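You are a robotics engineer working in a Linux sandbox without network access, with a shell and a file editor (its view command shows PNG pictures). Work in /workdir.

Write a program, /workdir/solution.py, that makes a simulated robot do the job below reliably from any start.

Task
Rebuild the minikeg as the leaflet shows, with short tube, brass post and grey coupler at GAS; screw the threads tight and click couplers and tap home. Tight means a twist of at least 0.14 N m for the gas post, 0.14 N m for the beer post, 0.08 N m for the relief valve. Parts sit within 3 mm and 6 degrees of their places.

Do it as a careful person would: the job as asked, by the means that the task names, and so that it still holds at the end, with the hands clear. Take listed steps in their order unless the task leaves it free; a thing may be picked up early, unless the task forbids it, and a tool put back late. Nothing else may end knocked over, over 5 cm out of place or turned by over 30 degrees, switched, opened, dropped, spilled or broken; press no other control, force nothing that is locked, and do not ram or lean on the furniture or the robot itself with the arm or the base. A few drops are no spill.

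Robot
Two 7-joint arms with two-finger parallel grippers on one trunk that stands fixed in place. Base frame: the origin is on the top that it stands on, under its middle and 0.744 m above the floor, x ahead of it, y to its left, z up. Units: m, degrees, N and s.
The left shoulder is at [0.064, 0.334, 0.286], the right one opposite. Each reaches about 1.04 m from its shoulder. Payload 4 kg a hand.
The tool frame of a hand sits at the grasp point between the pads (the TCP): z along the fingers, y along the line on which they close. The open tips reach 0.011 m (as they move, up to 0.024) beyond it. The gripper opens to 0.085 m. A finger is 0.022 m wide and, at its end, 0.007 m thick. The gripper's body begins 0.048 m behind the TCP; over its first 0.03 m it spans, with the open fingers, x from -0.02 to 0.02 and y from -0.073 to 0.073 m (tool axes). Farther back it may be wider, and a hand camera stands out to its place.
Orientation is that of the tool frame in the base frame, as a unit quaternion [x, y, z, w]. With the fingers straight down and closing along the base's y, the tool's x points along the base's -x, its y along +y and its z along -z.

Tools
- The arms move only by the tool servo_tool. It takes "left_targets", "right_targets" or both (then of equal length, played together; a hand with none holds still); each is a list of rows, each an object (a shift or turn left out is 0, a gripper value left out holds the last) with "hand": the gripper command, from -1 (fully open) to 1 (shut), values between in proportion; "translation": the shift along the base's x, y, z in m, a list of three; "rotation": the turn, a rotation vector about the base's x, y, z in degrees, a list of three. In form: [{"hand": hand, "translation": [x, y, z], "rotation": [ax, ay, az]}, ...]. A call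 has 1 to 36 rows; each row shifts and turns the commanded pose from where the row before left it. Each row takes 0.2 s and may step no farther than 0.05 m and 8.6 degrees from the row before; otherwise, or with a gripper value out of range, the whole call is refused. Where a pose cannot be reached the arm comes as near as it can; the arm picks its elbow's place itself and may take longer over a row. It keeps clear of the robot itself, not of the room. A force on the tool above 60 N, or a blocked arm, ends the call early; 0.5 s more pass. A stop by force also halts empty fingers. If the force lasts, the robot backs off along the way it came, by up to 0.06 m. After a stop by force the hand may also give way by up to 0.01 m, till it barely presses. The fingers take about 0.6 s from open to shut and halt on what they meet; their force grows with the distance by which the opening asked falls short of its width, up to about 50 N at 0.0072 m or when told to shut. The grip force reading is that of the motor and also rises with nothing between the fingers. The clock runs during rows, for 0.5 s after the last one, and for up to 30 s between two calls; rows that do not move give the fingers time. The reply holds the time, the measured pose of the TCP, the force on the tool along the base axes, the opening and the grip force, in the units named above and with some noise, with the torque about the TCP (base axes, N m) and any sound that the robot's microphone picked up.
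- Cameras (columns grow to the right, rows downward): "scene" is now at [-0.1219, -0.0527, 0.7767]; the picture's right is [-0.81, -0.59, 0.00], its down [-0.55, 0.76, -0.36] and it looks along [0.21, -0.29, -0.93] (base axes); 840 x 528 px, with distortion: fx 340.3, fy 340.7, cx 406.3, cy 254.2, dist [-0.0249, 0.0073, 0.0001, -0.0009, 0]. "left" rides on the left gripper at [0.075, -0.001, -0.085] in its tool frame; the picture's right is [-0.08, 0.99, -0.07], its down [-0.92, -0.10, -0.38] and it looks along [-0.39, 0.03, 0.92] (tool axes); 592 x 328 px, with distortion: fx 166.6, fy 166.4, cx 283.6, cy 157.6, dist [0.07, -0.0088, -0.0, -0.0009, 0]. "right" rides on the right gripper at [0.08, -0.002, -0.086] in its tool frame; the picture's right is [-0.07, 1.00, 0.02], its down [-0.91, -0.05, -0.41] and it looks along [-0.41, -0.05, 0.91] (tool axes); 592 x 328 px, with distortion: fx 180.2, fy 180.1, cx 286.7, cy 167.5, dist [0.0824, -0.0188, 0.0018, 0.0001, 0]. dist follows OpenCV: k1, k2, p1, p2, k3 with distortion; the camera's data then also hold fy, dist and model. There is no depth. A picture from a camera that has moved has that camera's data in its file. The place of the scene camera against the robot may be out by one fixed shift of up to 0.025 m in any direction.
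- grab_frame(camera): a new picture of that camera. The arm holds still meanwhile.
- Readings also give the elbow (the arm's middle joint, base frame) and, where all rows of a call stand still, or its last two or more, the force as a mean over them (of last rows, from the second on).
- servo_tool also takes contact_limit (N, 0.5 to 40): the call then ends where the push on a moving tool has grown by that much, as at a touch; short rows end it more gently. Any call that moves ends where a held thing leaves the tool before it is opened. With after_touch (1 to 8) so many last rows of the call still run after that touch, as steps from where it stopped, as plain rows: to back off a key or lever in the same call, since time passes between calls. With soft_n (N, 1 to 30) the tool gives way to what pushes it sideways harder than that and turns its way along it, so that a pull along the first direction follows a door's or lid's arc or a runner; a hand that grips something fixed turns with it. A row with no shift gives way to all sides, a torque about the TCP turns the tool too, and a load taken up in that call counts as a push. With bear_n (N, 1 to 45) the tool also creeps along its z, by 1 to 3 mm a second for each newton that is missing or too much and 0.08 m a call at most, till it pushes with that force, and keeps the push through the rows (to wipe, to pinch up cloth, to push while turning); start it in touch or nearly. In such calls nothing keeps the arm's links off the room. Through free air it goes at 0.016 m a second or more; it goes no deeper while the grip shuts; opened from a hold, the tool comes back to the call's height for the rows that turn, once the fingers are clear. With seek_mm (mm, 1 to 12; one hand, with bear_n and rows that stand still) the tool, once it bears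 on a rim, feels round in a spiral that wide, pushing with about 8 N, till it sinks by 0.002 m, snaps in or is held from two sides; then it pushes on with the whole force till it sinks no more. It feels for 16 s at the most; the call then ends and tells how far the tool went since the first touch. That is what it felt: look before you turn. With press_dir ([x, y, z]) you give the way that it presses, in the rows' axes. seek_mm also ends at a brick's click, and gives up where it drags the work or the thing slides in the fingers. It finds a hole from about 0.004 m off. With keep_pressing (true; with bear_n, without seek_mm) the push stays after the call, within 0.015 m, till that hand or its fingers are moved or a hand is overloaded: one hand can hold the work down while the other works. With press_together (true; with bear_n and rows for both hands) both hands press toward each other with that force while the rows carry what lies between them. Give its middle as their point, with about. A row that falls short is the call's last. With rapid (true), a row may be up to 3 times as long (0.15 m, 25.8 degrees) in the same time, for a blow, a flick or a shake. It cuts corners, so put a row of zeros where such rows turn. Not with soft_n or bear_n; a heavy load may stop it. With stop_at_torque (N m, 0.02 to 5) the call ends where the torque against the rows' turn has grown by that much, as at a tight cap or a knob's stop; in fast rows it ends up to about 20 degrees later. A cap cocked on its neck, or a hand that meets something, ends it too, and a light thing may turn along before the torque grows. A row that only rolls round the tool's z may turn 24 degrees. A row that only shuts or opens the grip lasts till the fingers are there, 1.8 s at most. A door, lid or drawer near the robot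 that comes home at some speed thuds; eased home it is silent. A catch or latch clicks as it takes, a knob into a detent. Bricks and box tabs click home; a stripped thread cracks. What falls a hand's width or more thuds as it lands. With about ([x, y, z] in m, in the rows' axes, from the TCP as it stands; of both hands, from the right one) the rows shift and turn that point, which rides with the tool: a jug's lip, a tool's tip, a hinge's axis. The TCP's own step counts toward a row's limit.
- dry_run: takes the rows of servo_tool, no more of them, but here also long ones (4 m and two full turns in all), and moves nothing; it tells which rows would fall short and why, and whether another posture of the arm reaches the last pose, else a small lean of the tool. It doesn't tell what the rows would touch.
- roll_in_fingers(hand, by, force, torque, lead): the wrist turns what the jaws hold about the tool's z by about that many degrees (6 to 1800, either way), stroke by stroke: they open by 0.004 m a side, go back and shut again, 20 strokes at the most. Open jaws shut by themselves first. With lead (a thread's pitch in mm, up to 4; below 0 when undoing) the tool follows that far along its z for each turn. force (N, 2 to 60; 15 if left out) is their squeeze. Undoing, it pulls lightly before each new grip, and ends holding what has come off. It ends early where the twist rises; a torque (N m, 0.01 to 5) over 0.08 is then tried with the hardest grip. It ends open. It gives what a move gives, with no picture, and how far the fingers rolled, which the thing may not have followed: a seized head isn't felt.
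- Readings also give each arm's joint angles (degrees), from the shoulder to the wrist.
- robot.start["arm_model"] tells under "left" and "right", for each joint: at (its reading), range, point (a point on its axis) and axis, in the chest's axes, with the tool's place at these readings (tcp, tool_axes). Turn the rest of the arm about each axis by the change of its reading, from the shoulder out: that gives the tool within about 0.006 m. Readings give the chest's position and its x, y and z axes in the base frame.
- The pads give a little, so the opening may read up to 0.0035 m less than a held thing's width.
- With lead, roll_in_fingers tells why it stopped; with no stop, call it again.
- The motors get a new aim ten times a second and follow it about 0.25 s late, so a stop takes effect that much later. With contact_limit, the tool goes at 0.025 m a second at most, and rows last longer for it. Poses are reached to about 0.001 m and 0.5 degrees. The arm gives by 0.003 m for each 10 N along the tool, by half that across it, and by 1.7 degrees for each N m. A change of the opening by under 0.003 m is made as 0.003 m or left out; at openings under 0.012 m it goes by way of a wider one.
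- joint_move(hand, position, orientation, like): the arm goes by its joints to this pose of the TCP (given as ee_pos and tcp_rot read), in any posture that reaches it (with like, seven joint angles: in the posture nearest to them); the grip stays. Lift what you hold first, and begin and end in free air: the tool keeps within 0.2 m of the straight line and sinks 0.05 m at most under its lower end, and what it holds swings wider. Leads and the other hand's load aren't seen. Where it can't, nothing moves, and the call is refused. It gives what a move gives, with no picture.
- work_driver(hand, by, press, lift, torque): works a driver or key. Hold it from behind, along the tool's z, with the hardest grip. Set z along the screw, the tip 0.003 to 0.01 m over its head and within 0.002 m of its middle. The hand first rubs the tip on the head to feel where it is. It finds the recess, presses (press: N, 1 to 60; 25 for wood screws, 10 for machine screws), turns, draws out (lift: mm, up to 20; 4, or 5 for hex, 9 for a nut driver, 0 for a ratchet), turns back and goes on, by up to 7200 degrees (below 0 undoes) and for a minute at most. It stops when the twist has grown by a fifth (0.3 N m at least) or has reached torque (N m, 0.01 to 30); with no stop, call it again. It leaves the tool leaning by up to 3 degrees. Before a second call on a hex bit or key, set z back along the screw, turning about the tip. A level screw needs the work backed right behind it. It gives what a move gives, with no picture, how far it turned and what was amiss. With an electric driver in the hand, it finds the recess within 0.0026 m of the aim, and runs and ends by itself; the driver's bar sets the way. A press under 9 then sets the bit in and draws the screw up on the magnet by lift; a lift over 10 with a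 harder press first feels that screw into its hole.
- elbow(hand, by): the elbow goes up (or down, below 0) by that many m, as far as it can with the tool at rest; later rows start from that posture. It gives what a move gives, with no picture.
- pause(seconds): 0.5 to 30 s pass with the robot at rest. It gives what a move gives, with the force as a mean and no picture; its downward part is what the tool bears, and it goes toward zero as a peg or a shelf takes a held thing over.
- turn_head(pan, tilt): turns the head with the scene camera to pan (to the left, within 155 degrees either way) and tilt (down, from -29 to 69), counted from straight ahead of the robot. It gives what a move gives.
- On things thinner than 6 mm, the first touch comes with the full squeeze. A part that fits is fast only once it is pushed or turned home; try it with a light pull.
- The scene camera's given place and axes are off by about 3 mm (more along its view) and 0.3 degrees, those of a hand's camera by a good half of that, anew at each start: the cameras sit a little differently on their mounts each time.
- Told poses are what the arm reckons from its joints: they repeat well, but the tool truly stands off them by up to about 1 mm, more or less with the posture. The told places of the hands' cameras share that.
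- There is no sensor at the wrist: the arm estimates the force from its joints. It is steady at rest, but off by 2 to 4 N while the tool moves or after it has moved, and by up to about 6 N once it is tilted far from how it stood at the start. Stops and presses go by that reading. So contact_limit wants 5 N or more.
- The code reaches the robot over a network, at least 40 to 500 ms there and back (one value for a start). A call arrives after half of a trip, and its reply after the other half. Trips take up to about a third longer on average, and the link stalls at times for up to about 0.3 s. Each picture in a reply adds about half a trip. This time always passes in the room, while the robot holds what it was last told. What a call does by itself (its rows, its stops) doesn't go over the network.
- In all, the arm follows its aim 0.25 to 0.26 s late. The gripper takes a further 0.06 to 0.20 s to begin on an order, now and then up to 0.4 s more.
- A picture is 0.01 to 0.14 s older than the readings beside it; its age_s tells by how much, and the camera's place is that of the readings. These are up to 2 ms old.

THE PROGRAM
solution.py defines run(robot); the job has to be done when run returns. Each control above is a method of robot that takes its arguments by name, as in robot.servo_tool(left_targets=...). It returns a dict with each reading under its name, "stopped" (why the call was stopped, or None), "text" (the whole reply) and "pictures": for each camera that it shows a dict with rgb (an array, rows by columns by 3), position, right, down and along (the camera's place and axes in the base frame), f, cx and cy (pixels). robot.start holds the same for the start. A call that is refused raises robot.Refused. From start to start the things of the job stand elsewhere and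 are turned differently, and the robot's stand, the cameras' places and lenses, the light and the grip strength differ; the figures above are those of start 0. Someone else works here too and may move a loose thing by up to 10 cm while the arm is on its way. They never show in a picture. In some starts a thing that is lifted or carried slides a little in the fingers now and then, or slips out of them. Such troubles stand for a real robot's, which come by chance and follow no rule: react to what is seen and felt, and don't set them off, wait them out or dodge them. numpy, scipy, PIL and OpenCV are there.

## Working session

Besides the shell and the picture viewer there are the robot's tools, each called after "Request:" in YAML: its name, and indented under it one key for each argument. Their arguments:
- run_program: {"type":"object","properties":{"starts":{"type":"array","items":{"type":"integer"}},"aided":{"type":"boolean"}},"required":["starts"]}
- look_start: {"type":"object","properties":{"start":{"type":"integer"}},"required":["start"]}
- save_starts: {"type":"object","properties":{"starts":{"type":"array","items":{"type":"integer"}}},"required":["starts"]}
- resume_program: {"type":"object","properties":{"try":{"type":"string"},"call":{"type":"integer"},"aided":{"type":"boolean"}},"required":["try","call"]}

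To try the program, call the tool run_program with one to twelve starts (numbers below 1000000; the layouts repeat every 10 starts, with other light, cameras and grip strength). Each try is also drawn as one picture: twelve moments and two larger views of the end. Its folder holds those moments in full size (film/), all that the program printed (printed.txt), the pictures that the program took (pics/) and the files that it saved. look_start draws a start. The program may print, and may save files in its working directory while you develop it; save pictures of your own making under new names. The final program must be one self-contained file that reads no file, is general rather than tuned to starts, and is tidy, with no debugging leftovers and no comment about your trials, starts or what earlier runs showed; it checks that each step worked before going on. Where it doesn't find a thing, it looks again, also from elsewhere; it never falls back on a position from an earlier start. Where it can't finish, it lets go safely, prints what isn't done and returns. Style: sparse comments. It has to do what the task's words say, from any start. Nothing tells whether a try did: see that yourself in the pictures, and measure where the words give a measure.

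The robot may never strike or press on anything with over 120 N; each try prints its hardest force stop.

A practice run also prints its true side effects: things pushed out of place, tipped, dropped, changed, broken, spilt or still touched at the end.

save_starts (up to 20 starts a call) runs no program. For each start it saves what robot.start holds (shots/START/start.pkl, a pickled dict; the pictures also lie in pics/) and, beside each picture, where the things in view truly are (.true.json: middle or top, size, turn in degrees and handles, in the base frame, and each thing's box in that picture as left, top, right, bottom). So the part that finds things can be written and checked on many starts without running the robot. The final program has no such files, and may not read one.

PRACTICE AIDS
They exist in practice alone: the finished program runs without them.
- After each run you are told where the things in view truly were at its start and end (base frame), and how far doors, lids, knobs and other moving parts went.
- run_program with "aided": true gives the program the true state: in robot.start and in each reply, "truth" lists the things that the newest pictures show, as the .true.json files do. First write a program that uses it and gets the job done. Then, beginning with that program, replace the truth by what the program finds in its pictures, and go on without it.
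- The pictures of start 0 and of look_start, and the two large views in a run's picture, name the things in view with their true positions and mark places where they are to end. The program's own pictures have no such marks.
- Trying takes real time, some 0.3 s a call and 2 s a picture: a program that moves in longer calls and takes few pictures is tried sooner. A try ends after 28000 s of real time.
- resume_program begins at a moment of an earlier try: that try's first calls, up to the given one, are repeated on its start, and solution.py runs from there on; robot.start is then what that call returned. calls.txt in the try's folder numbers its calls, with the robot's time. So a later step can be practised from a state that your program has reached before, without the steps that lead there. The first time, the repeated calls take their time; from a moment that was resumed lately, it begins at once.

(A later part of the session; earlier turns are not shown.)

```bash
cd /workdir && wc -l src/* && cat src/40_motion.py
```

```text
   156 src/10_geometry.py
    82 src/20_parts.py
   212 src/30_vision.py
   404 src/40_motion.py
   213 src/50_scene.py
    72 src/55_match.py
   172 src/56_room.py
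   248 src/60_survey.py
   193 src/70_handling.py
   156 src/80_assembly.py
    19 src/90_run.py
    67 src/base0.py
    12 src/e1.py
    26 src/e2.py
    27 src/e3.py
    39 src/e4.py
    26 src/e5.py
    51 src/kin0.py
    83 src/log.py
    31 src/rec.py
   104 src/x0.py
    23 src/x1.py
  2416 total


# ---------------------------------------------------------------- the robot

def tip_reach(opening):
    """How far the fingertips stand beyond the TCP."""
    return -0.0327 + np.sqrt(0.05715 ** 2 - (opening / 2 - 0.0057) ** 2)


def hand_balls(opening):
    """Balls (x, y, z, radius) that cover the hand; the first PAD_BALLS of them are the pads."""
    half, tip = opening / 2, tip_reach(opening)
    pads = [(x, s * (half + 0.0035), tip - z, 0.0045) for s in (-1, 1) for x in (-0.007, 0.007) for z in (0.005, 0.017, 0.029)]
    near, far = np.array([half + 0.012, tip - 0.05]), np.array([0.046 + 0.13 * opening, -0.062 - 0.17 * opening])
    links = [(0, s * y, z, 0.021) for s in (-1, 1) for y, z in np.linspace(near, far, 3)]
    body = [(0, -0.02, -0.07, 0.026), (0, 0.02, -0.07, 0.026), (-0.044, 0, -0.094, 0.021), (0.08, 0, -0.095, 0.031)]
    body += [(0.062, y, -0.152, 0.027) for y in (-0.03, 0, 0.03)] + [(0, 0, -z, 0.045) for z in (0.122, 0.16, 0.2, 0.24)]
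    return np.array(pads + links + body)


PAD_BALLS, WIDE = 12, 0.085


def part_balls(kind):
    """Balls that cover a part, in its own frame."""
    balls = []
    for solid in SHAPES[kind]:
        if solid.paint != 'hole':
            axis = solid.normals[-1]
            along = (solid.corners - solid.middle) @ axis
            radius = np.linalg.norm(solid.corners - solid.middle - along[:, None] * axis, axis=1).max()
            inset = min(radius, np.ptp(along) / 2)
            for s in np.linspace(along.min() + inset, along.max() - inset, int(np.ptp(along) / 0.015) + 1):
                balls.append([*(solid.middle + s * axis), radius])
    return np.array(balls)


@dataclass
class Obstacle:
    """A box, or a cylinder round its z, with its middle at T."""
    T: np.ndarray
    half: np.ndarray
    round: bool = False

    def distance(self, points):
        local = np.abs((points - self.T[:3, 3]) @ self.T[:3, :3])
        x, y, z = np.moveaxis(local, -1, 0)
        over = [np.hypot(x, y) - self.half[0]] if self.round else [x - self.half[0], y - self.half[1]]
        over = np.array(over + [z - self.half[2]])
        return np.sqrt((np.maximum(over, 0) ** 2).sum(0)) + np.minimum(over.max(0), 0)

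    def hides(self, eye, points):
        """Whether the obstacle stands between the eye and each point."""
        start, ends = apply(inverse(self.T), eye), apply(inverse(self.T), points)
        rate = ends - start + 1e-12
        a, b = (-self.half - start) / rate, (self.half - start) / rate
        enter, leave = np.minimum(a, b), np.maximum(a, b)
        if self.round:
            square = (rate[..., :2] ** 2).sum(-1)
            middle = -(rate[..., :2] @ start[:2]) / square
            chord = middle ** 2 - (start[:2] @ start[:2] - self.half[0] ** 2) / square
            chord = np.where(chord > 0, np.sqrt(np.abs(chord)), -9)
            enter[..., :2], leave[..., :2] = (middle - chord)[..., None], (middle + chord)[..., None]
        return np.maximum(enter.max(-1), 0) < np.minimum(leave.min(-1), 1)


def column(foot, radius, height):
    return Obstacle(pose(np.add(foot, height / 2 * UP)), np.array([radius, radius, height / 2]), True)


def rod(a, b, radius):
    axis = unit(b - a)
    across = np.cross(UP, axis)
    T = pose((a + b) / 2, unit(across + 1e-9) * np.arccos(np.clip(axis[2], -1, 1)))
    return Obstacle(T, np.array([radius, radius, np.linalg.norm(b - a) / 2]), True)


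def finger_boxes(tool, opening):
    """Boxes round what a hand's camera sees of its own gripper."""
    half, tip = opening / 2, tip_reach(opening)
    boxes = [Obstacle(pose([0, 0, -0.078]), np.array([0.022, 0.05, 0.033]))]
    for s in (-1, 1):
        near, far = np.array([0, s * (half + 0.012), tip - 0.04]), np.array([0, s * (0.032 + 0.13 * opening), -0.075])
        link = pose((near + far) / 2) @ spin('x', -np.degrees(np.arctan2(*(near - far)[1:])))
        boxes += [Obstacle(pose([0, s * (half + 0.0035), tip - 0.025]), np.array([0.012, 0.0047, 0.025])),
                  Obstacle(pose([0, s * (half + 0.011), tip - 0.03]), np.array([0.009, 0.007, 0.026])),
                  Obstacle(link, np.array([0.021, 0.017, np.linalg.norm(near - far) / 2 + 0.008]))]
    return [Obstacle(tool @ b.T, b.half) for b in boxes]


MAST = [column([0, 0, 0], 0.055, 0.12), Obstacle(pose([-0.005, 0, 0.14]), np.array([0.075, 0.04, 0.08])),
        rod(np.array([0, 0, 0.15]), np.array([-0.15, 0, 0.72]), 0.028), column([-0.14, 0, 0.68], 0.13, 0.25)]


class Link:
    """The robot's controls, and the newest readings that they gave."""

    def __init__(self, robot):
        self.robot = robot
        self.readings = dict(robot.start)
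        self.knocks = 0

    def call(self, control, **arguments):
        try:
            reply = getattr(self.robot, control)(**arguments)
        except self.robot.Refused as refusal:
            raise Trouble(f'{control} was refused: {refusal}')
        self.readings.update(reply)
        return reply


class Arm:
    """One arm: its readings, its kinematics and its plain moves."""

    def __init__(self, link, name):
        self.link, self.name = link, name
        start = link.robot.start
        model = start['arm_model'][name]
        origin, axes = np.array(start['chest position']), np.array(start['chest axes']).T
        self.zero = np.radians(model['at'])
        self.low, self.high = np.radians(model['range']).T
        self.pivots = origin + np.array(model['point']) @ axes.T
        self.axes = unit(np.array(model['axis']) @ axes.T)
        self.tcp, self.tool_axes = origin + axes @ model['tcp'], axes @ np.array(model['tool_axes']).T
        self.base = self.pivots[0] * [1, 1, 0]
        self.rest = self.base + [0.17, 0.29 * np.sign(self.base[1]), 0.36]
        self.plate = Obstacle(pose(self.base), np.array([0.054, 0.054, 0.02]))
        self.camera_fix = np.eye(4)
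        self.load = None

    def reading(self, what):
        return np.array(self.link.readings[f'{self.name}_{what}'], float)

    @property
    def tool(self):
        T = pose(self.reading('ee_pos'))
        T[:3, :3] = Rotation.from_quat(self.reading('tcp_rot')).as_matrix()
        return T

    @property
    def joints(self):
        return np.radians(self.reading('joint angles'))

    @property
    def opening(self):
        return float(self.reading('gripper_width'))

    def forward(self, q):
        """For each posture: the tool's pose, and a point on and the direction of each joint's axis."""
        change = np.atleast_2d(q) - self.zero
        R, t = np.tile(np.eye(3), (len(change), 1, 1)), np.zeros((len(change), 3))
        pivots, axes = [], []
        for pivot, axis, angle in zip(self.pivots, self.axes, change.T[:, :, None, None]):
            pivots.append(R @ pivot + t)
            axes.append(R @ axis)
            K = np.cross(np.eye(3), axis)
            R = R @ (np.eye(3) + np.sin(angle) * K + (1 - np.cos(angle)) * (K @ K))
            t = pivots[-1] - R @ pivot
        T = np.tile(np.eye(4), (len(change), 1, 1))
        T[:, :3, :3], T[:, :3, 3] = R @ self.tool_axes, R @ self.tcp + t
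        return T, np.stack(pivots, 1), np.stack(axes, 1)

    def solve(self, goals, q, rounds=14):
        """Postures for tool poses, from the seeds q whose third joint is kept; also whether each is valid."""
        q = np.array(q, float)
        for _ in range(rounds):
            T, pivots, axes = self.forward(q)
            turn = Rotation.from_matrix(goals[:, :3, :3] @ T[:, :3, :3].transpose(0, 2, 1)).as_rotvec()
            error = np.hstack([goals[:, :3, 3] - T[:, :3, 3], 0.3 * turn])
            J = np.concatenate([np.cross(axes, T[:, None, :3, 3] - pivots), 0.3 * axes], 2)
            J[:, 2] = 0
            step = (J @ np.linalg.solve(J.transpose(0, 2, 1) @ J + 5e-5 * np.eye(6), error[..., None]))[..., 0]
            q += step / np.maximum(1, np.abs(step).max(1, keepdims=True) / 0.7)
        q = (q + np.pi) % (2 * np.pi) - np.pi
        margin = np.radians([8, 5, 8, 1.2, 8, 4, 7])
        within = ((q > self.low + margin) & (q < self.high - margin)).all(1) & (q[:, 3] > np.radians(13))
        return q, within & (np.linalg.norm(error, axis=1) < 0.001)

    def seeds(self, goals, swivel):
        """Elbow-up postures close to those for the tool poses."""
        wrist = goals[:, :3, 3] - 0.31 * goals[:, :3, 2] - self.pivots[1]
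        ahead = np.cross(self.axes[1], UP)
        out = np.hypot(wrist[:, 0], wrist[:, 1])
        span = np.clip(np.hypot(out, wrist[:, 2]), 0.2, 0.73)
        q = np.zeros((len(goals), 7))
        q[:, 0] = self.zero[0] + self.axes[0, 2] * (np.arctan2(wrist[:, 1], wrist[:, 0]) - np.arctan2(ahead[1], ahead[0]))
        q[:, 1] = np.arctan2(out, wrist[:, 2]) - np.arccos((0.421 ** 2 + span ** 2 - 0.314 ** 2) / (2 * 0.421 * span))
        q[:, 3] = np.pi - np.arccos((0.421 ** 2 + 0.314 ** 2 - span ** 2) / (2 * 0.421 * 0.314))
        q[:, 2] = swivel
        T, _, axes = self.forward(q)
        bend = np.cross(T[:, :3, 2], goals[:, :3, 2])
        q[:, 4] = angle_about(axes[:, 4], axes[:, 5], bend)
        q[:, 5] = np.clip(np.arctan2(np.linalg.norm(bend, axis=1), (T[:, :3, 2] * goals[:, :3, 2]).sum(1)), 0.3, 2.2)
        T, _, axes = self.forward(q)
        q[:, 6] = angle_about(axes[:, 6], T[:, :3, 1], goals[:, :3, 1])
        return q

    def balls(self, q, opening, load=None):
        """Centres and radii of balls that cover pads, hand, load, forearm and upper arm, in this order."""
        T, pivots, _ = self.forward(q)
        hand = hand_balls(opening)
        if load is not None:
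            carried = part_balls(load.kind)
            hand = np.vstack([hand, np.column_stack([apply(load.T, carried[:, :3]), carried[:, 3]])])
        centres = [hand[:, :3] @ T[:, :3, :3].transpose(0, 2, 1) + T[:, None, :3, 3]]
        for a, b, count in ((5, 3, 6), (3, 1, 7)):
            share = np.arange(count)[:, None] / count
            centres.append(pivots[:, None, a] * (1 - share) + pivots[:, None, b] * share)
        return np.concatenate(centres, 1), np.concatenate([hand[:, 3], np.full(6, 0.055), np.full(7, 0.062)])

    def limbs(self):
        """The arm as it stands now, as obstacles."""
        T, pivots, _ = self.forward(self.joints)
        T, pivots = T[0], pivots[0]
        beyond = [(a - 0.05 * unit(b - a), b + 0.05 * unit(b - a)) for a, b in (pivots[[1, 3]], pivots[[3, 5]])]
        return [column(self.base, 0.05, 0.33), rod(*beyond[0], 0.06), rod(*beyond[1], 0.055),
                rod(apply(T, [0, 0, -0.35]), apply(T, [0, 0, -0.1]), 0.05),
                Obstacle(T @ pose([0.02, 0, -0.07]), np.array([0.08, 0.075, 0.1]))]

    def rows(self, rows, **options):
        return self.link.call('servo_tool', **{f'{self.name}_targets': rows}, **options)

    def slide(self, goal, step=0.04, **options):
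        """Straight move of the tool."""
        shift, turn = goal[:3, 3] - self.tool[:3, 3], np.degrees(turn_between(self.tool, goal))
        count = int(np.clip(np.ceil(max(np.linalg.norm(shift) / step, np.linalg.norm(turn) / 8)), 1, 36))
        return self.rows([{'translation': (shift / count).tolist(), 'rotation': (turn / count).tolist()}] * count, **options)

    def miss(self, goal):
        """Distance from a pose, with a turn counted at a lever of 0.1 m."""
        return np.linalg.norm(goal[:3, 3] - self.tool[:3, 3]) + 0.1 * np.linalg.norm(turn_between(self.tool, goal))

    def settle(self, goal, within=0.6 * MM):
        for _ in range(4):
            if self.miss(goal) < within:
                break
            if self.slide(goal)['stopped']:
                raise Trouble('the hand was stopped on its way')
        if self.miss(goal) > 4 * MM:
            raise Trouble('the hand does not get to its place')

    def feel(self, goal):
        """Slow, straight move that ends at a touch; tells whether it got there."""
        return not self.slide(goal, 0.006, contact_limit=10)['stopped'] or self.miss(goal) < 1.5 * MM

    def shift(self, by, **options):
        return self.rows([{'translation': np.asarray(by, float).tolist()}], **options)

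    def lower(self, depth, step=2 * MM):
        """Lowers the tool, by that depth at most, till it rests lightly on something; tells whether it does."""
        start, count = self.tool[2, 3], int(np.ceil(depth / step))
        for asked in np.arange(1, count + 1) * depth / max(count, 1):
            self.shift(-depth / count * UP)
            short = asked - (start - self.tool[2, 3])
            if short > MM:
                self.shift((short - 0.3 * MM) * UP)
                return True
        return False

    def set_opening(self, opening):
        return self.rows([{'hand': float(np.clip(1 - opening / 0.0425, -1, 1))}])

    def swing(self, q):
        """Move by the joints to a posture."""
        goal = self.forward(q)[0][0]
        reply = self.link.call('joint_move', hand=self.name, position=goal[:3, 3].tolist(), like=np.degrees(q).tolist(),
                               orientation=Rotation.from_matrix(goal[:3, :3]).as_quat().tolist())
        if reply['stopped']:
            self.link.knocks += 'left the tool' not in reply['stopped']
            raise (Impasse if self.link.knocks > 2 else Trouble)(reply['stopped'])


@dataclass
class Approach:
    """A way to a tool pose: the posture at a hover above it, and the posture at the pose."""
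    arm: Arm
    index: int
    goal: np.ndarray
    hover: np.ndarray
    posture: np.ndarray
    cost: float


class Planner:
    """Finds postures and paths that keep an arm clear of what is known to be in the room."""

    def __init__(self, arms, scene):
        self.arms, self.scene = arms, scene
        self.random = np.random.default_rng(0)

    def other(self, arm):
        return self.arms[1 - self.arms.index(arm)]

    def clearance(self, arm, q, opening, load=None, skip=(), moving=False):
        """For each posture, the smallest gap at the pads and load, and the smallest gap elsewhere."""
        centres, radii = arm.balls(q, opening, load)
        hand = len(radii) - 13
        gaps = centres[..., 2] - self.scene.table_z
        low, high = centres.min((0, 1)), centres.max((0, 1))
        neighbour = self.other(arm).limbs()[:None if moving else 1]
        for obstacle in self.scene.obstacles(skip) + MAST + neighbour:
            if obstacle.distance((low + high) / 2) < np.linalg.norm(high - low) / 2 + 0.1:
                gaps = np.minimum(gaps, obstacle.distance(centres))
        gaps[:, :hand + 1] = np.minimum(gaps[:, :hand + 1], column(arm.base, 0.06, 0.34).distance(centres[:, :hand + 1]))
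        upper = np.linalg.norm(centres[:, :hand, None] - centres[:, None, -7:], axis=-1).min(2) - 0.062
        gaps[:, :hand] = np.minimum(gaps[:, :hand], upper)
        gaps -= radii
        fine = np.r_[:PAD_BALLS, len(hand_balls(opening)):hand]
        return gaps[:, fine].min(1), np.delete(gaps[:, :-2], fine, 1).min(1)

    def approaches(self, arm, goals, opening, lift, load=None, skip=()):
        """Ways to those of the tool poses that the arm can reach straight down from a hover, best first."""
        goals = np.reshape(goals, (-1, 4, 4))
        swivels = np.radians([0, 30, -30, 65, -65])
        index = np.tile(np.arange(len(goals)), len(swivels))
        swivel = np.repeat(swivels, len(goals))
        near = np.linalg.norm(goals[index, :3, 3] - 0.31 * goals[index, :3, 2] - arm.pivots[1], axis=1) < 0.75
        index, swivel = index[near], swivel[near]
        if not len(index):
            return []
        q, ok = arm.solve(goals[index], arm.seeds(goals[index], swivel))
        index, q = index[ok], q[ok]
        if not len(index):
            return []
        hover, ok = arm.solve(pose(lift * UP) @ goals[index], q, 7)
        ok &= (np.abs(hover - q).max(1) < 1.0) & (np.minimum(q[:, 5], hover[:, 5]) > np.radians(10))
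        index, q, hover = index[ok], q[ok], hover[ok]
        if not len(index):
            return []
        steps = np.linspace(0, 1, 2 + int(lift / 0.03))[:, None, None] if lift else np.zeros((1, 1, 1))
        fine, wide = self.clearance(arm, (q + steps * (hover - q)).reshape(-1, 7), opening, None, skip)
        fine, wide = fine.reshape(len(steps), -1).min(0), wide.reshape(len(steps), -1).min(0)
        ok = (fine > 0) & (wide > 0.002) if lift else (fine > 0.018) & (wide > 0.008)
        if load is not None:
            ok &= self.clearance(arm, hover, opening, load, skip)[0] > 0.003
        to_limit = np.degrees(np.minimum(np.minimum(q, hover) - arm.low, arm.high - np.maximum(q, hover)))
        cost = (0.25 * np.abs(hover - arm.joints).max(1) + 0.5 * np.abs(q[:, 2]) + (np.clip(1 - to_limit / 25, 0, 1) ** 2).sum(1)
                + 3 * np.clip(1 - wide / 0.03, 0, 1) ** 2 + np.clip(1 - q[:, 5] / 0.5, 0, 1))
        order = [i for i in np.argsort(cost) if ok[i]]
        best = {index[i]: i for i in reversed(order)}
        return [Approach(arm, index[i], goals[index[i]], hover[i], q[i], cost[i]) for i in order if best[index[i]] == i]

    def detours(self, arm, start, goal, count):
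        """Postures over those given and between them, with the hand higher."""
        shares = np.r_[[0] * 3, [1] * 3, [0.5] * 3, np.clip(self.random.uniform(-0.3, 1.3, count), 0, 1)][:, None]
        shifts = np.vstack([np.outer([0.05, 0.12, 0.2] * 3, UP), self.random.uniform([-0.15, -0.15, 0.03], [0.15, 0.15, 0.35], (count, 3))])
        seeds = start + shares * (goal - start)
        poses, (first, last) = arm.forward(seeds)[0], arm.forward([start, goal])[0][:, :3, 3]
        poses[:, :3, 3] = first + shares * (last - first) + shifts
        found, ok = arm.solve(poses, seeds)
        return found[ok & (np.abs(found - seeds).max(1) < 2)]

    def route(self, arm, goal):
        """Postures to pass on the way to a posture; a load stays over the table."""
        ends = np.array([arm.joints, goal])
        levers = np.array([0.6, 0.6, 0.3, 0.55, 0.25, 0.33, 0.1])

        def gaps(q):
            return np.minimum(*self.clearance(arm, q, arm.opening, arm.load, moving=True))
        end_gaps, end_places = gaps(ends), arm.forward(ends)[0][:, :3, 3]

        def free(q, margin):
            places = arm.forward(q)[0][:, :3, 3]
            apart = np.linalg.norm(places[:, None] - end_places, axis=2)
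            clear = gaps(q) > np.minimum(margin, (np.minimum(end_gaps, 0.02) - 0.003 + 0.2 * apart).min(1))
            inside = self.scene.inside_table
            return clear & (arm.load is None or inside(places) > min(margin, inside(end_places).min() - 0.01))

        def joined(a, b, margin):
            return free(np.linspace(a, b, 8 + int(np.linalg.norm((a - b) * levers) / 0.015)), margin).all()

        if joined(*ends, 0.025):
            return ends
        for count, margin in ((12, 0.025), (40, 0.018), (70, 0.008)):
            vias = np.vstack([ends, self.detours(arm, *ends, count)])
            nodes = vias[free(vias, margin)]
            lengths = np.linalg.norm((nodes[:, None] - nodes) * levers, axis=2) + 0.08
            for share in (0.5, 0.25, 0.75):
                a, b = np.nonzero(np.triu(np.isfinite(lengths)))
                blocked = ~free(nodes[a] + share * (nodes[b] - nodes[a]), margin)
                lengths[a[blocked], b[blocked]] = lengths[b[blocked], a[blocked]] = np.inf
            while (onward := dijkstra(lengths, indices=1, return_predecessors=True)[1])[0] >= 0:
                path = [0]
                while path[-1] != 1 and joined(nodes[path[-1]], nodes[onward[path[-1]]], margin):
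                    path.append(onward[path[-1]])
                if path[-1] == 1:
                    return nodes[path]
                lengths[path[-1], onward[path[-1]]] = lengths[onward[path[-1]], path[-1]] = np.inf
        return []

    def travel(self, arm, goal):
        """Moves the arm to a posture, if a path leads there."""
        path = self.route(arm, goal)
        for a, b in zip(path, path[1:]):
            hops = int(np.ceil(np.abs(b - a)[:6].max() / 0.8 + 1e-6))
            for q in np.linspace(a, b, hops + 1)[1:]:
                if np.abs(q - arm.joints).max() > 0.005:
                    arm.swing(q)
        return len(path) > 0


def from_above(at, direction):
    """Tool pose with the fingers down and the camera's side toward a direction in degrees."""
    return pose(at) @ spin('z', direction) @ spin('x', 180)
```

```bash
cd /workdir && cat src/80_assembly.py src/90_run.py src/log.py
```

```text
# ---------------------------------------------------------------- putting the keg together

PECKS = [np.zeros(3)] + [radius * MM * np.array([np.cos(a), np.sin(a), 0])
                         for radius, count in ((1.1, 6), (2.2, 12)) for a in np.arange(count) * 2 * np.pi / count]


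class Assembly:
    def __init__(self, survey, tactics):
        self.survey, self.tactics = survey, tactics
        self.eyes, self.arms, self.scene = survey.eyes, survey.arms, survey.scene
        self.origin = None

    def install(self, seat):
        troubles = Counter()
        for _ in range(12):
            try:
                self.survey.search()
                part, move = self.next_move(seat)
                self.pick(part, move)
                if not move.places:
                    return self.fit(move.way.arm, seat)
                self.set_down(move.way.arm, move.places)
            except Trouble as trouble:
                print(f'Trouble with the {seat.kind}: {trouble}')
                self.recover()
                troubles[str(trouble)] += 1
                if troubles[str(trouble)] == 3:
                    break
        raise Impasse(f'the {seat.kind} could not be fitted')

    def next_move(self, seat):
        parts = [part for part in self.scene.loose if part.kind == seat.kind]
        if not parts:
            raise Impasse(f'the {seat.kind} is not in sight')
        for part in parts:
            move = self.tactics.choose(part, seat)
            if move:
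                return part, move
        self.survey.doubt(parts[0])
        raise Trouble('no way to pick it up')

    def recover(self):
        for arm in self.arms:
            if arm.load:
                arm.set_opening(0)
                with suppress(Trouble):
                    self.check_grip(arm)
            if arm.tool[2, 3] < 0.3:
                arm.slide(raised(arm.tool, 0.05), 0.02)
            if arm.load:
                raise Impasse('load')

    def pick(self, part, move):
        arm, grip = move.way.arm, move.grip
        arm.set_opening(grip.opening)
        self.eyes.go([move.way])
        self.survey.confirm(arm, part)
        goal = part.T @ inverse(grip.T)
        arm.settle(raised(goal, HOVER), MM)
        if not arm.feel(raised(goal, 2 * MM)):
            self.survey.doubt(part)
            raise Trouble('the hand met something on its way down')
        arm.settle(goal)
        arm.set_opening(0)
        self.scene.loose.remove(part)
        arm.load, self.origin = grip, part
        self.check_grip(arm)
        arm.slide(raised(goal, HOVER), 0.02)
        self.check_grip(arm)
        self.survey.sight_load(arm, self.eyes.from_hand(arm, arm.tool[2, 3] - 0.15))

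    def check_grip(self, arm):
        if not -5 * MM < arm.opening - arm.load.width < 3 * MM:
            self.survey.doubt(Part(arm.load.kind, arm.tool @ arm.load.T))
            arm.set_opening(arm.load.opening)
            arm.load = None
            raise Trouble('it is not in the hand')

    def let_go(self, arm, lift=HOVER):
        arm.set_opening(arm.load.opening)
        arm.load = None
        arm.slide(raised(arm.tool, lift), 0.02)

    def set_down(self, arm, places):
        way = self.eyes.go(self.tactics.setdowns(arm, arm.load, places))
        self.check_grip(arm)
        self.survey.sight_load(arm, self.eyes.from_hand(arm, self.scene.table_z))
        goal = places[way.index] @ inverse(arm.load.T)
        arm.settle(raised(goal, HOVER), MM)
        if arm.feel(raised(goal, 3 * MM)):
            arm.lower(9 * MM)
        self.survey.doubt(Part(arm.load.kind, places[way.index]))
        self.let_go(arm)
        self.eyes.from_hand(arm, self.scene.table_z)

    def fit(self, arm, seat):
        scene = self.scene
        way = self.eyes.go(self.tactics.fittings(arm, arm.load, seat))
        self.check_grip(arm)
        target = inverse(scene.keg) @ way.goal @ arm.load.T
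        lowest = target[2, 3] / MM
        view = self.eyes.from_hand(arm, scene.keg[2, 3] + 0.151)
        self.survey.sight_load(arm, view)
        view.mask(Part(seat.kind, arm.tool @ arm.load.T).obstacles(2 * MM), scene.table_z)
        keg = self.survey.sight_keg(view)

        def at(height):
            return keg @ raised(target, (height - lowest) * MM) @ inverse(arm.load.T)

        def foot():
            return (inverse(keg) @ arm.tool @ arm.load.T)[2, 3] / MM
        arm.settle(at(seat.clear + 5))
        if seat.clear > seat.rim and not arm.feel(at(seat.rim + 3)):
            raise Trouble(f'the {seat.kind} does not go over the poppet')
        entry = min(seat.rim - max(seat.rests, lowest), 5)
        for offset in PECKS:
            arm.settle(pose(offset) @ at(seat.rim + 2.5), 0.4 * MM)
            arm.lower((entry + 3) * MM)
            print('   peck', offset, foot())
            if foot() < seat.rim - 0.6 * entry:
                break
            arm.shift(2 * MM * UP)
        else:
            raise Trouble(f'the {seat.kind} does not go in')
        if foot() > max(seat.rests, lowest) + 6:
            arm.feel(pose(offset) @ at(max(seat.rests + 3, lowest)))
        arm.lower((foot() - lowest) * MM)
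        print('   rests', foot())
        if seat.kind in TWISTS:
            self.screw(arm, seat)
        elif seat.home < seat.rests:
            self.press(arm, seat)
        print('   home', foot())
        scene.fitted.append(Part(seat.kind, pose(seat.at(scene, seat.home)[:3, 3] - (arm.tool @ arm.load.T)[:3, 3]) @ arm.tool @ arm.load.T))
        self.let_go(arm, 0.055)
        self.eyes.from_hand(arm, scene.keg[2, 3] + 0.151)

    def screw(self, arm, seat):
        start = arm.tool
        stroke = max(self.tactics.stroke(arm, arm.joints, arm.load.opening, seat), 60)
        for rolled in range(0, 2400, stroke):
            reply = arm.link.call('roll_in_fingers', hand=arm.name, by=int(stroke), torque=TWISTS[seat.kind], lead=1.3)
            if reply['stopped']:
                break
            start[2, 3] = arm.tool[2, 3]
            back = arm.tool[:3, 2] * (arm.tool[:3, 2] @ np.degrees(turn_between(arm.tool, start)))
            arm.rows([{'rotation': (back / 6).tolist()}] * 6)
            arm.settle(start, MM)
        if 'twist' not in (reply['stopped'] or ''):
            raise Trouble(f'the {seat.kind} does not get tight')

    def press(self, arm, seat):
        reply = arm.rows([{}] * 10, bear_n=45)
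        print('   pressed', arm.tool[2, 3], arm.reading('ft_force'))


def run(robot):
    link = Link(robot)
    arms = [Arm(link, 'left'), Arm(link, 'right')]
    planner = Planner(arms, Scene())
    eyes = Eyes(link, arms, planner)
    survey = Survey(eyes)
    left = list(STEPS)
    try:
        survey.room()
        assembly = Assembly(survey, Tactics(planner))
        while left:
            assembly.install(left[0])
            left.pop(0)
    except (Trouble, Impasse) as trouble:
        print(f'Stopped: {trouble}. Not fitted:', ', '.join(f'{seat.kind} ({seat.port})' for seat in left))
    for arm in arms:
        eyes.park(arm)


import pickle, time as _time, traceback as _tb
np.set_printoptions(precision=1, suppress=True, linewidth=200)
REC = dict(pics=[], tag=[], calls=[], n=0)
NAMES = {'short dip tube': 'short tube', 'long dip tube': 'long tube', 'keg tap': 'tap'}
_G = {}
import builtins as _b
def print(*a):
    if 'f' not in _G: _G['f'] = open('log.txt', 'w')
    _b.print(*a, file=_G['f'], flush=True)
    if str(a[0]).startswith(('Trouble', 'Stopped', 'END', 'Not ')): _b.print(*a)
_call = Link.call
def _logged(self, control, **a):
    REC['n'] += 1; _G['link'] = self
    if self.readings['clock'] > 3500: raise SystemError('dev time cap')
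    reply = _call(self, control, **a)
    REC['calls'].append((REC['n'], control, a, '/'.join(REC['tag']), {k: v for k, v in reply.items() if k not in ('pictures', 'truth', 'text')}))
    if control == 'grab_frame':
        e = _G['eyes']; sc = e.scene
        REC['pics'].append(dict(camera=a['camera'], n=REC['n'], tag='/'.join(REC['tag']), truth=reply.get('truth'), read={k: v for k, v in self.readings.items() if k.endswith(('ee_pos', 'tcp_rot', 'width', 'angles', 'clock'))},
            load={m.name: m.load and dict(vars(m.load)) for m in e.arms}, fix={m.name: m.camera_fix for m in e.arms}, scene=(sc.table_z, sc.table, sc.leaflet, None if sc.keg is None else sc.keg.copy()),
            blocks=[(b.T, b.half) for b in sc.blocks], loose=[(p.kind, p.T, p.buried) for p in sc.loose], fitted=[(p.kind, p.T, p.buried) for p in sc.fitted]))
        for m in e.arms:
            if m.load and m.name == a['camera'] and reply.get('truth'): print('      load truth', m.load.kind, 'pic', len(REC['pics']), 'open %.1f' % (m.opening * 1000), _against(m.load.kind, m.tool @ m.load.T, m.tool))
    extra = [l for l in reply.get('text', '').split('\n') if l and not l.startswith(('clock', 'left_', 'right_', 'chest ', 'head pan', 'left joints allow', 'right joints allow', 'stops so far', 'strokes'))]
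    if control == 'roll_in_fingers':
        m = _G['eyes'].arms[a['hand'] == 'right']; _G['rolled'] = _G.get('rolled', 0) + reply.get('fingers rolled', 0)
        extra = [] if len(extra) == 1 and _G['rolled'] > 130 else extra + [f"sum {_G['rolled']} q7 {np.degrees(m.joints[6]):.0f} open {m.opening * 1000:.1f} at {m.tool[:3, 3] * 1000} F {m.reading('ft_force')}"]
    if extra and control != 'grab_frame': print('      [%d %s]' % (REC['n'], control), ' | '.join(extra)[:400])
    return reply
Link.call = _logged
def _against(kind, T, frame=np.eye(4)):
    ts = [t for t in _G['link'].readings.get('truth') or [] if NAMES.get(t['name'], t['name']) == kind]
    if not ts: return ''
    c = apply(T, [{'gas coupler': 0.0095, 'tap': 0.02}.get(kind, 0), 0, LENGTH[kind] / 2]); t = min(ts, key=lambda t: np.linalg.norm(t['centre'] - c))
    yaw = ' yaw %.0f' % ((t['yaw'] - 90 - heading(T[:3, 0]) + 180) % 360 - 180) if kind in SPOUTED and T[2, 2] > .9 else ''
    return f"true-mine {frame[:3, :3].T @ (t['centre'] - c) * 1000} tilt {t['tilt']}/{degrees_between(T[:3, 2], UP):.0f}{yaw}"
def _wrap(cls, name, before=None, after=None):
    f = getattr(cls, name, None)
    if f is None: return
    def g(self, *a, **k):
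        REC['tag'].append(name)
        if before: print('  ' * (len(REC['tag']) - 1) + f"{name} t={_G['link'].readings['clock']:.0f} n={REC['n']} pic={len(REC['pics'])}", before(self, *a))
        try: r = f(self, *a, **k)
        finally: REC['tag'].pop()
        if after: print('  ' * (len(REC['tag']) + 1) + name + ' ->', after(self, r, *a))
        return r
    setattr(cls, name, g)
_init = Eyes.__init__
def _eyes(self, link, *a): _G['eyes'] = self; _G['link'] = link; REC['start'] = dict(link.robot.start); _init(self, link, *a)
Eyes.__init__ = _eyes
def _part(p): return f"{p.kind} {p.middle * 1000} tilt {degrees_between(p.T[:3, 2], UP):.0f} share {p.share:.2f} ev {p.evidence:.0f} {_against(p.kind, p.T)}"
def _ex0(s, site, kinds): _G['known'] = list(s.scene.loose); return f'{site.spot * 1000} {site.depth:.3f} promise {site.promise:.2f}'
def _delta(A, B): return f"{(B - A)[:3, 3] * 1000} {np.degrees(turn_between(A, B))}"
def _keg(s, T):
    t = [t for t in _G['link'].readings.get('truth') or [] if t['name'] == 'party minikeg']
    return f"{T[:3, 3] * 1000} {heading(T[:3, 0]):.1f} " + (f"true {t[0]['centre'][:2]} {t[0]['foot_top_z'][0]} {t[0]['yaw']}" if t else '')
def _c0(s, arm, part): _G['T'] = part.middle; return ''
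def _s0(s, *a): _G['rolled'] = 0; return ''
def _l0(s, arm, *a): _G['L'] = arm.load.T; return ''
_wrap(Survey, 'calibrate', lambda s: '', lambda s, r: _keg(s, s.scene.keg) + ''.join(' ' + _delta(np.eye(4), m.camera_fix) for m in s.arms))
_wrap(Survey, 'touch_boss', None, lambda s, r: f'{r * 1000 - 153.4:.1f} seen {s.scene.keg[2, 3] * 1000:.1f}')
_wrap(Survey, 'search')
_wrap(Survey, 'busy_sites', lambda s, v, a: f'{a.spot * 1000} {a.radius} {s.missing()}', lambda s, r, *a: [round(float(q.promise), 2) for q in r])
_wrap(Survey, 'examine', _ex0, lambda s, r, *a: r and _part(r))
_wrap(Survey, 'confirm', _c0, lambda s, r, arm, p: f"moved {(p.middle - _G['T']) * 1000} {_against(p.kind, p.T)}")
_wrap(Survey, 'sight_keg', None, lambda s, r, v: _delta(s.scene.keg, r) + ' %.2f %.0f' % support([v], s.scene.keg_solids(), r))
_wrap(Survey, 'sight_load', None, lambda s, r, arm, v: _delta(arm.load.T, r) + ' %.2f %.0f' % support([v], SHAPES[arm.load.kind], v.tool @ r))
_wrap(Eyes, 'sweep')
_wrap(Assembly, 'install', lambda s, seat: f'{seat.kind} {seat.port}')
_wrap(Assembly, 'pick', lambda s, p, m: f'{p.kind} {m.way.arm.name} slant {m.grip.slant:.0f} open {m.grip.opening * 1000:.0f} q {np.degrees(m.way.posture).round()}')
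_wrap(Assembly, 'set_down', lambda s, *a: '')
_wrap(Assembly, 'fit', lambda s, *a: '', lambda s, r, arm, seat: _against(seat.kind, seat.at(s.scene, seat.home)))
_wrap(Assembly, 'screw', _s0)
_wrap(Assembly, 'recover', lambda s, *a: '')
_run = run
def run(robot):
    t0 = _time.process_time()
    try: _run(robot)
    except Exception: _tb.print_exc(file=__import__('sys').stdout); raise
    finally:
        pickle.dump(REC, open('rec.pkl', 'wb')); print('END t=%.0f calls %d pics %d cpu %.0f' % (_G['link'].readings['clock'], REC['n'], len(REC['pics']), _time.process_time() - t0))
```

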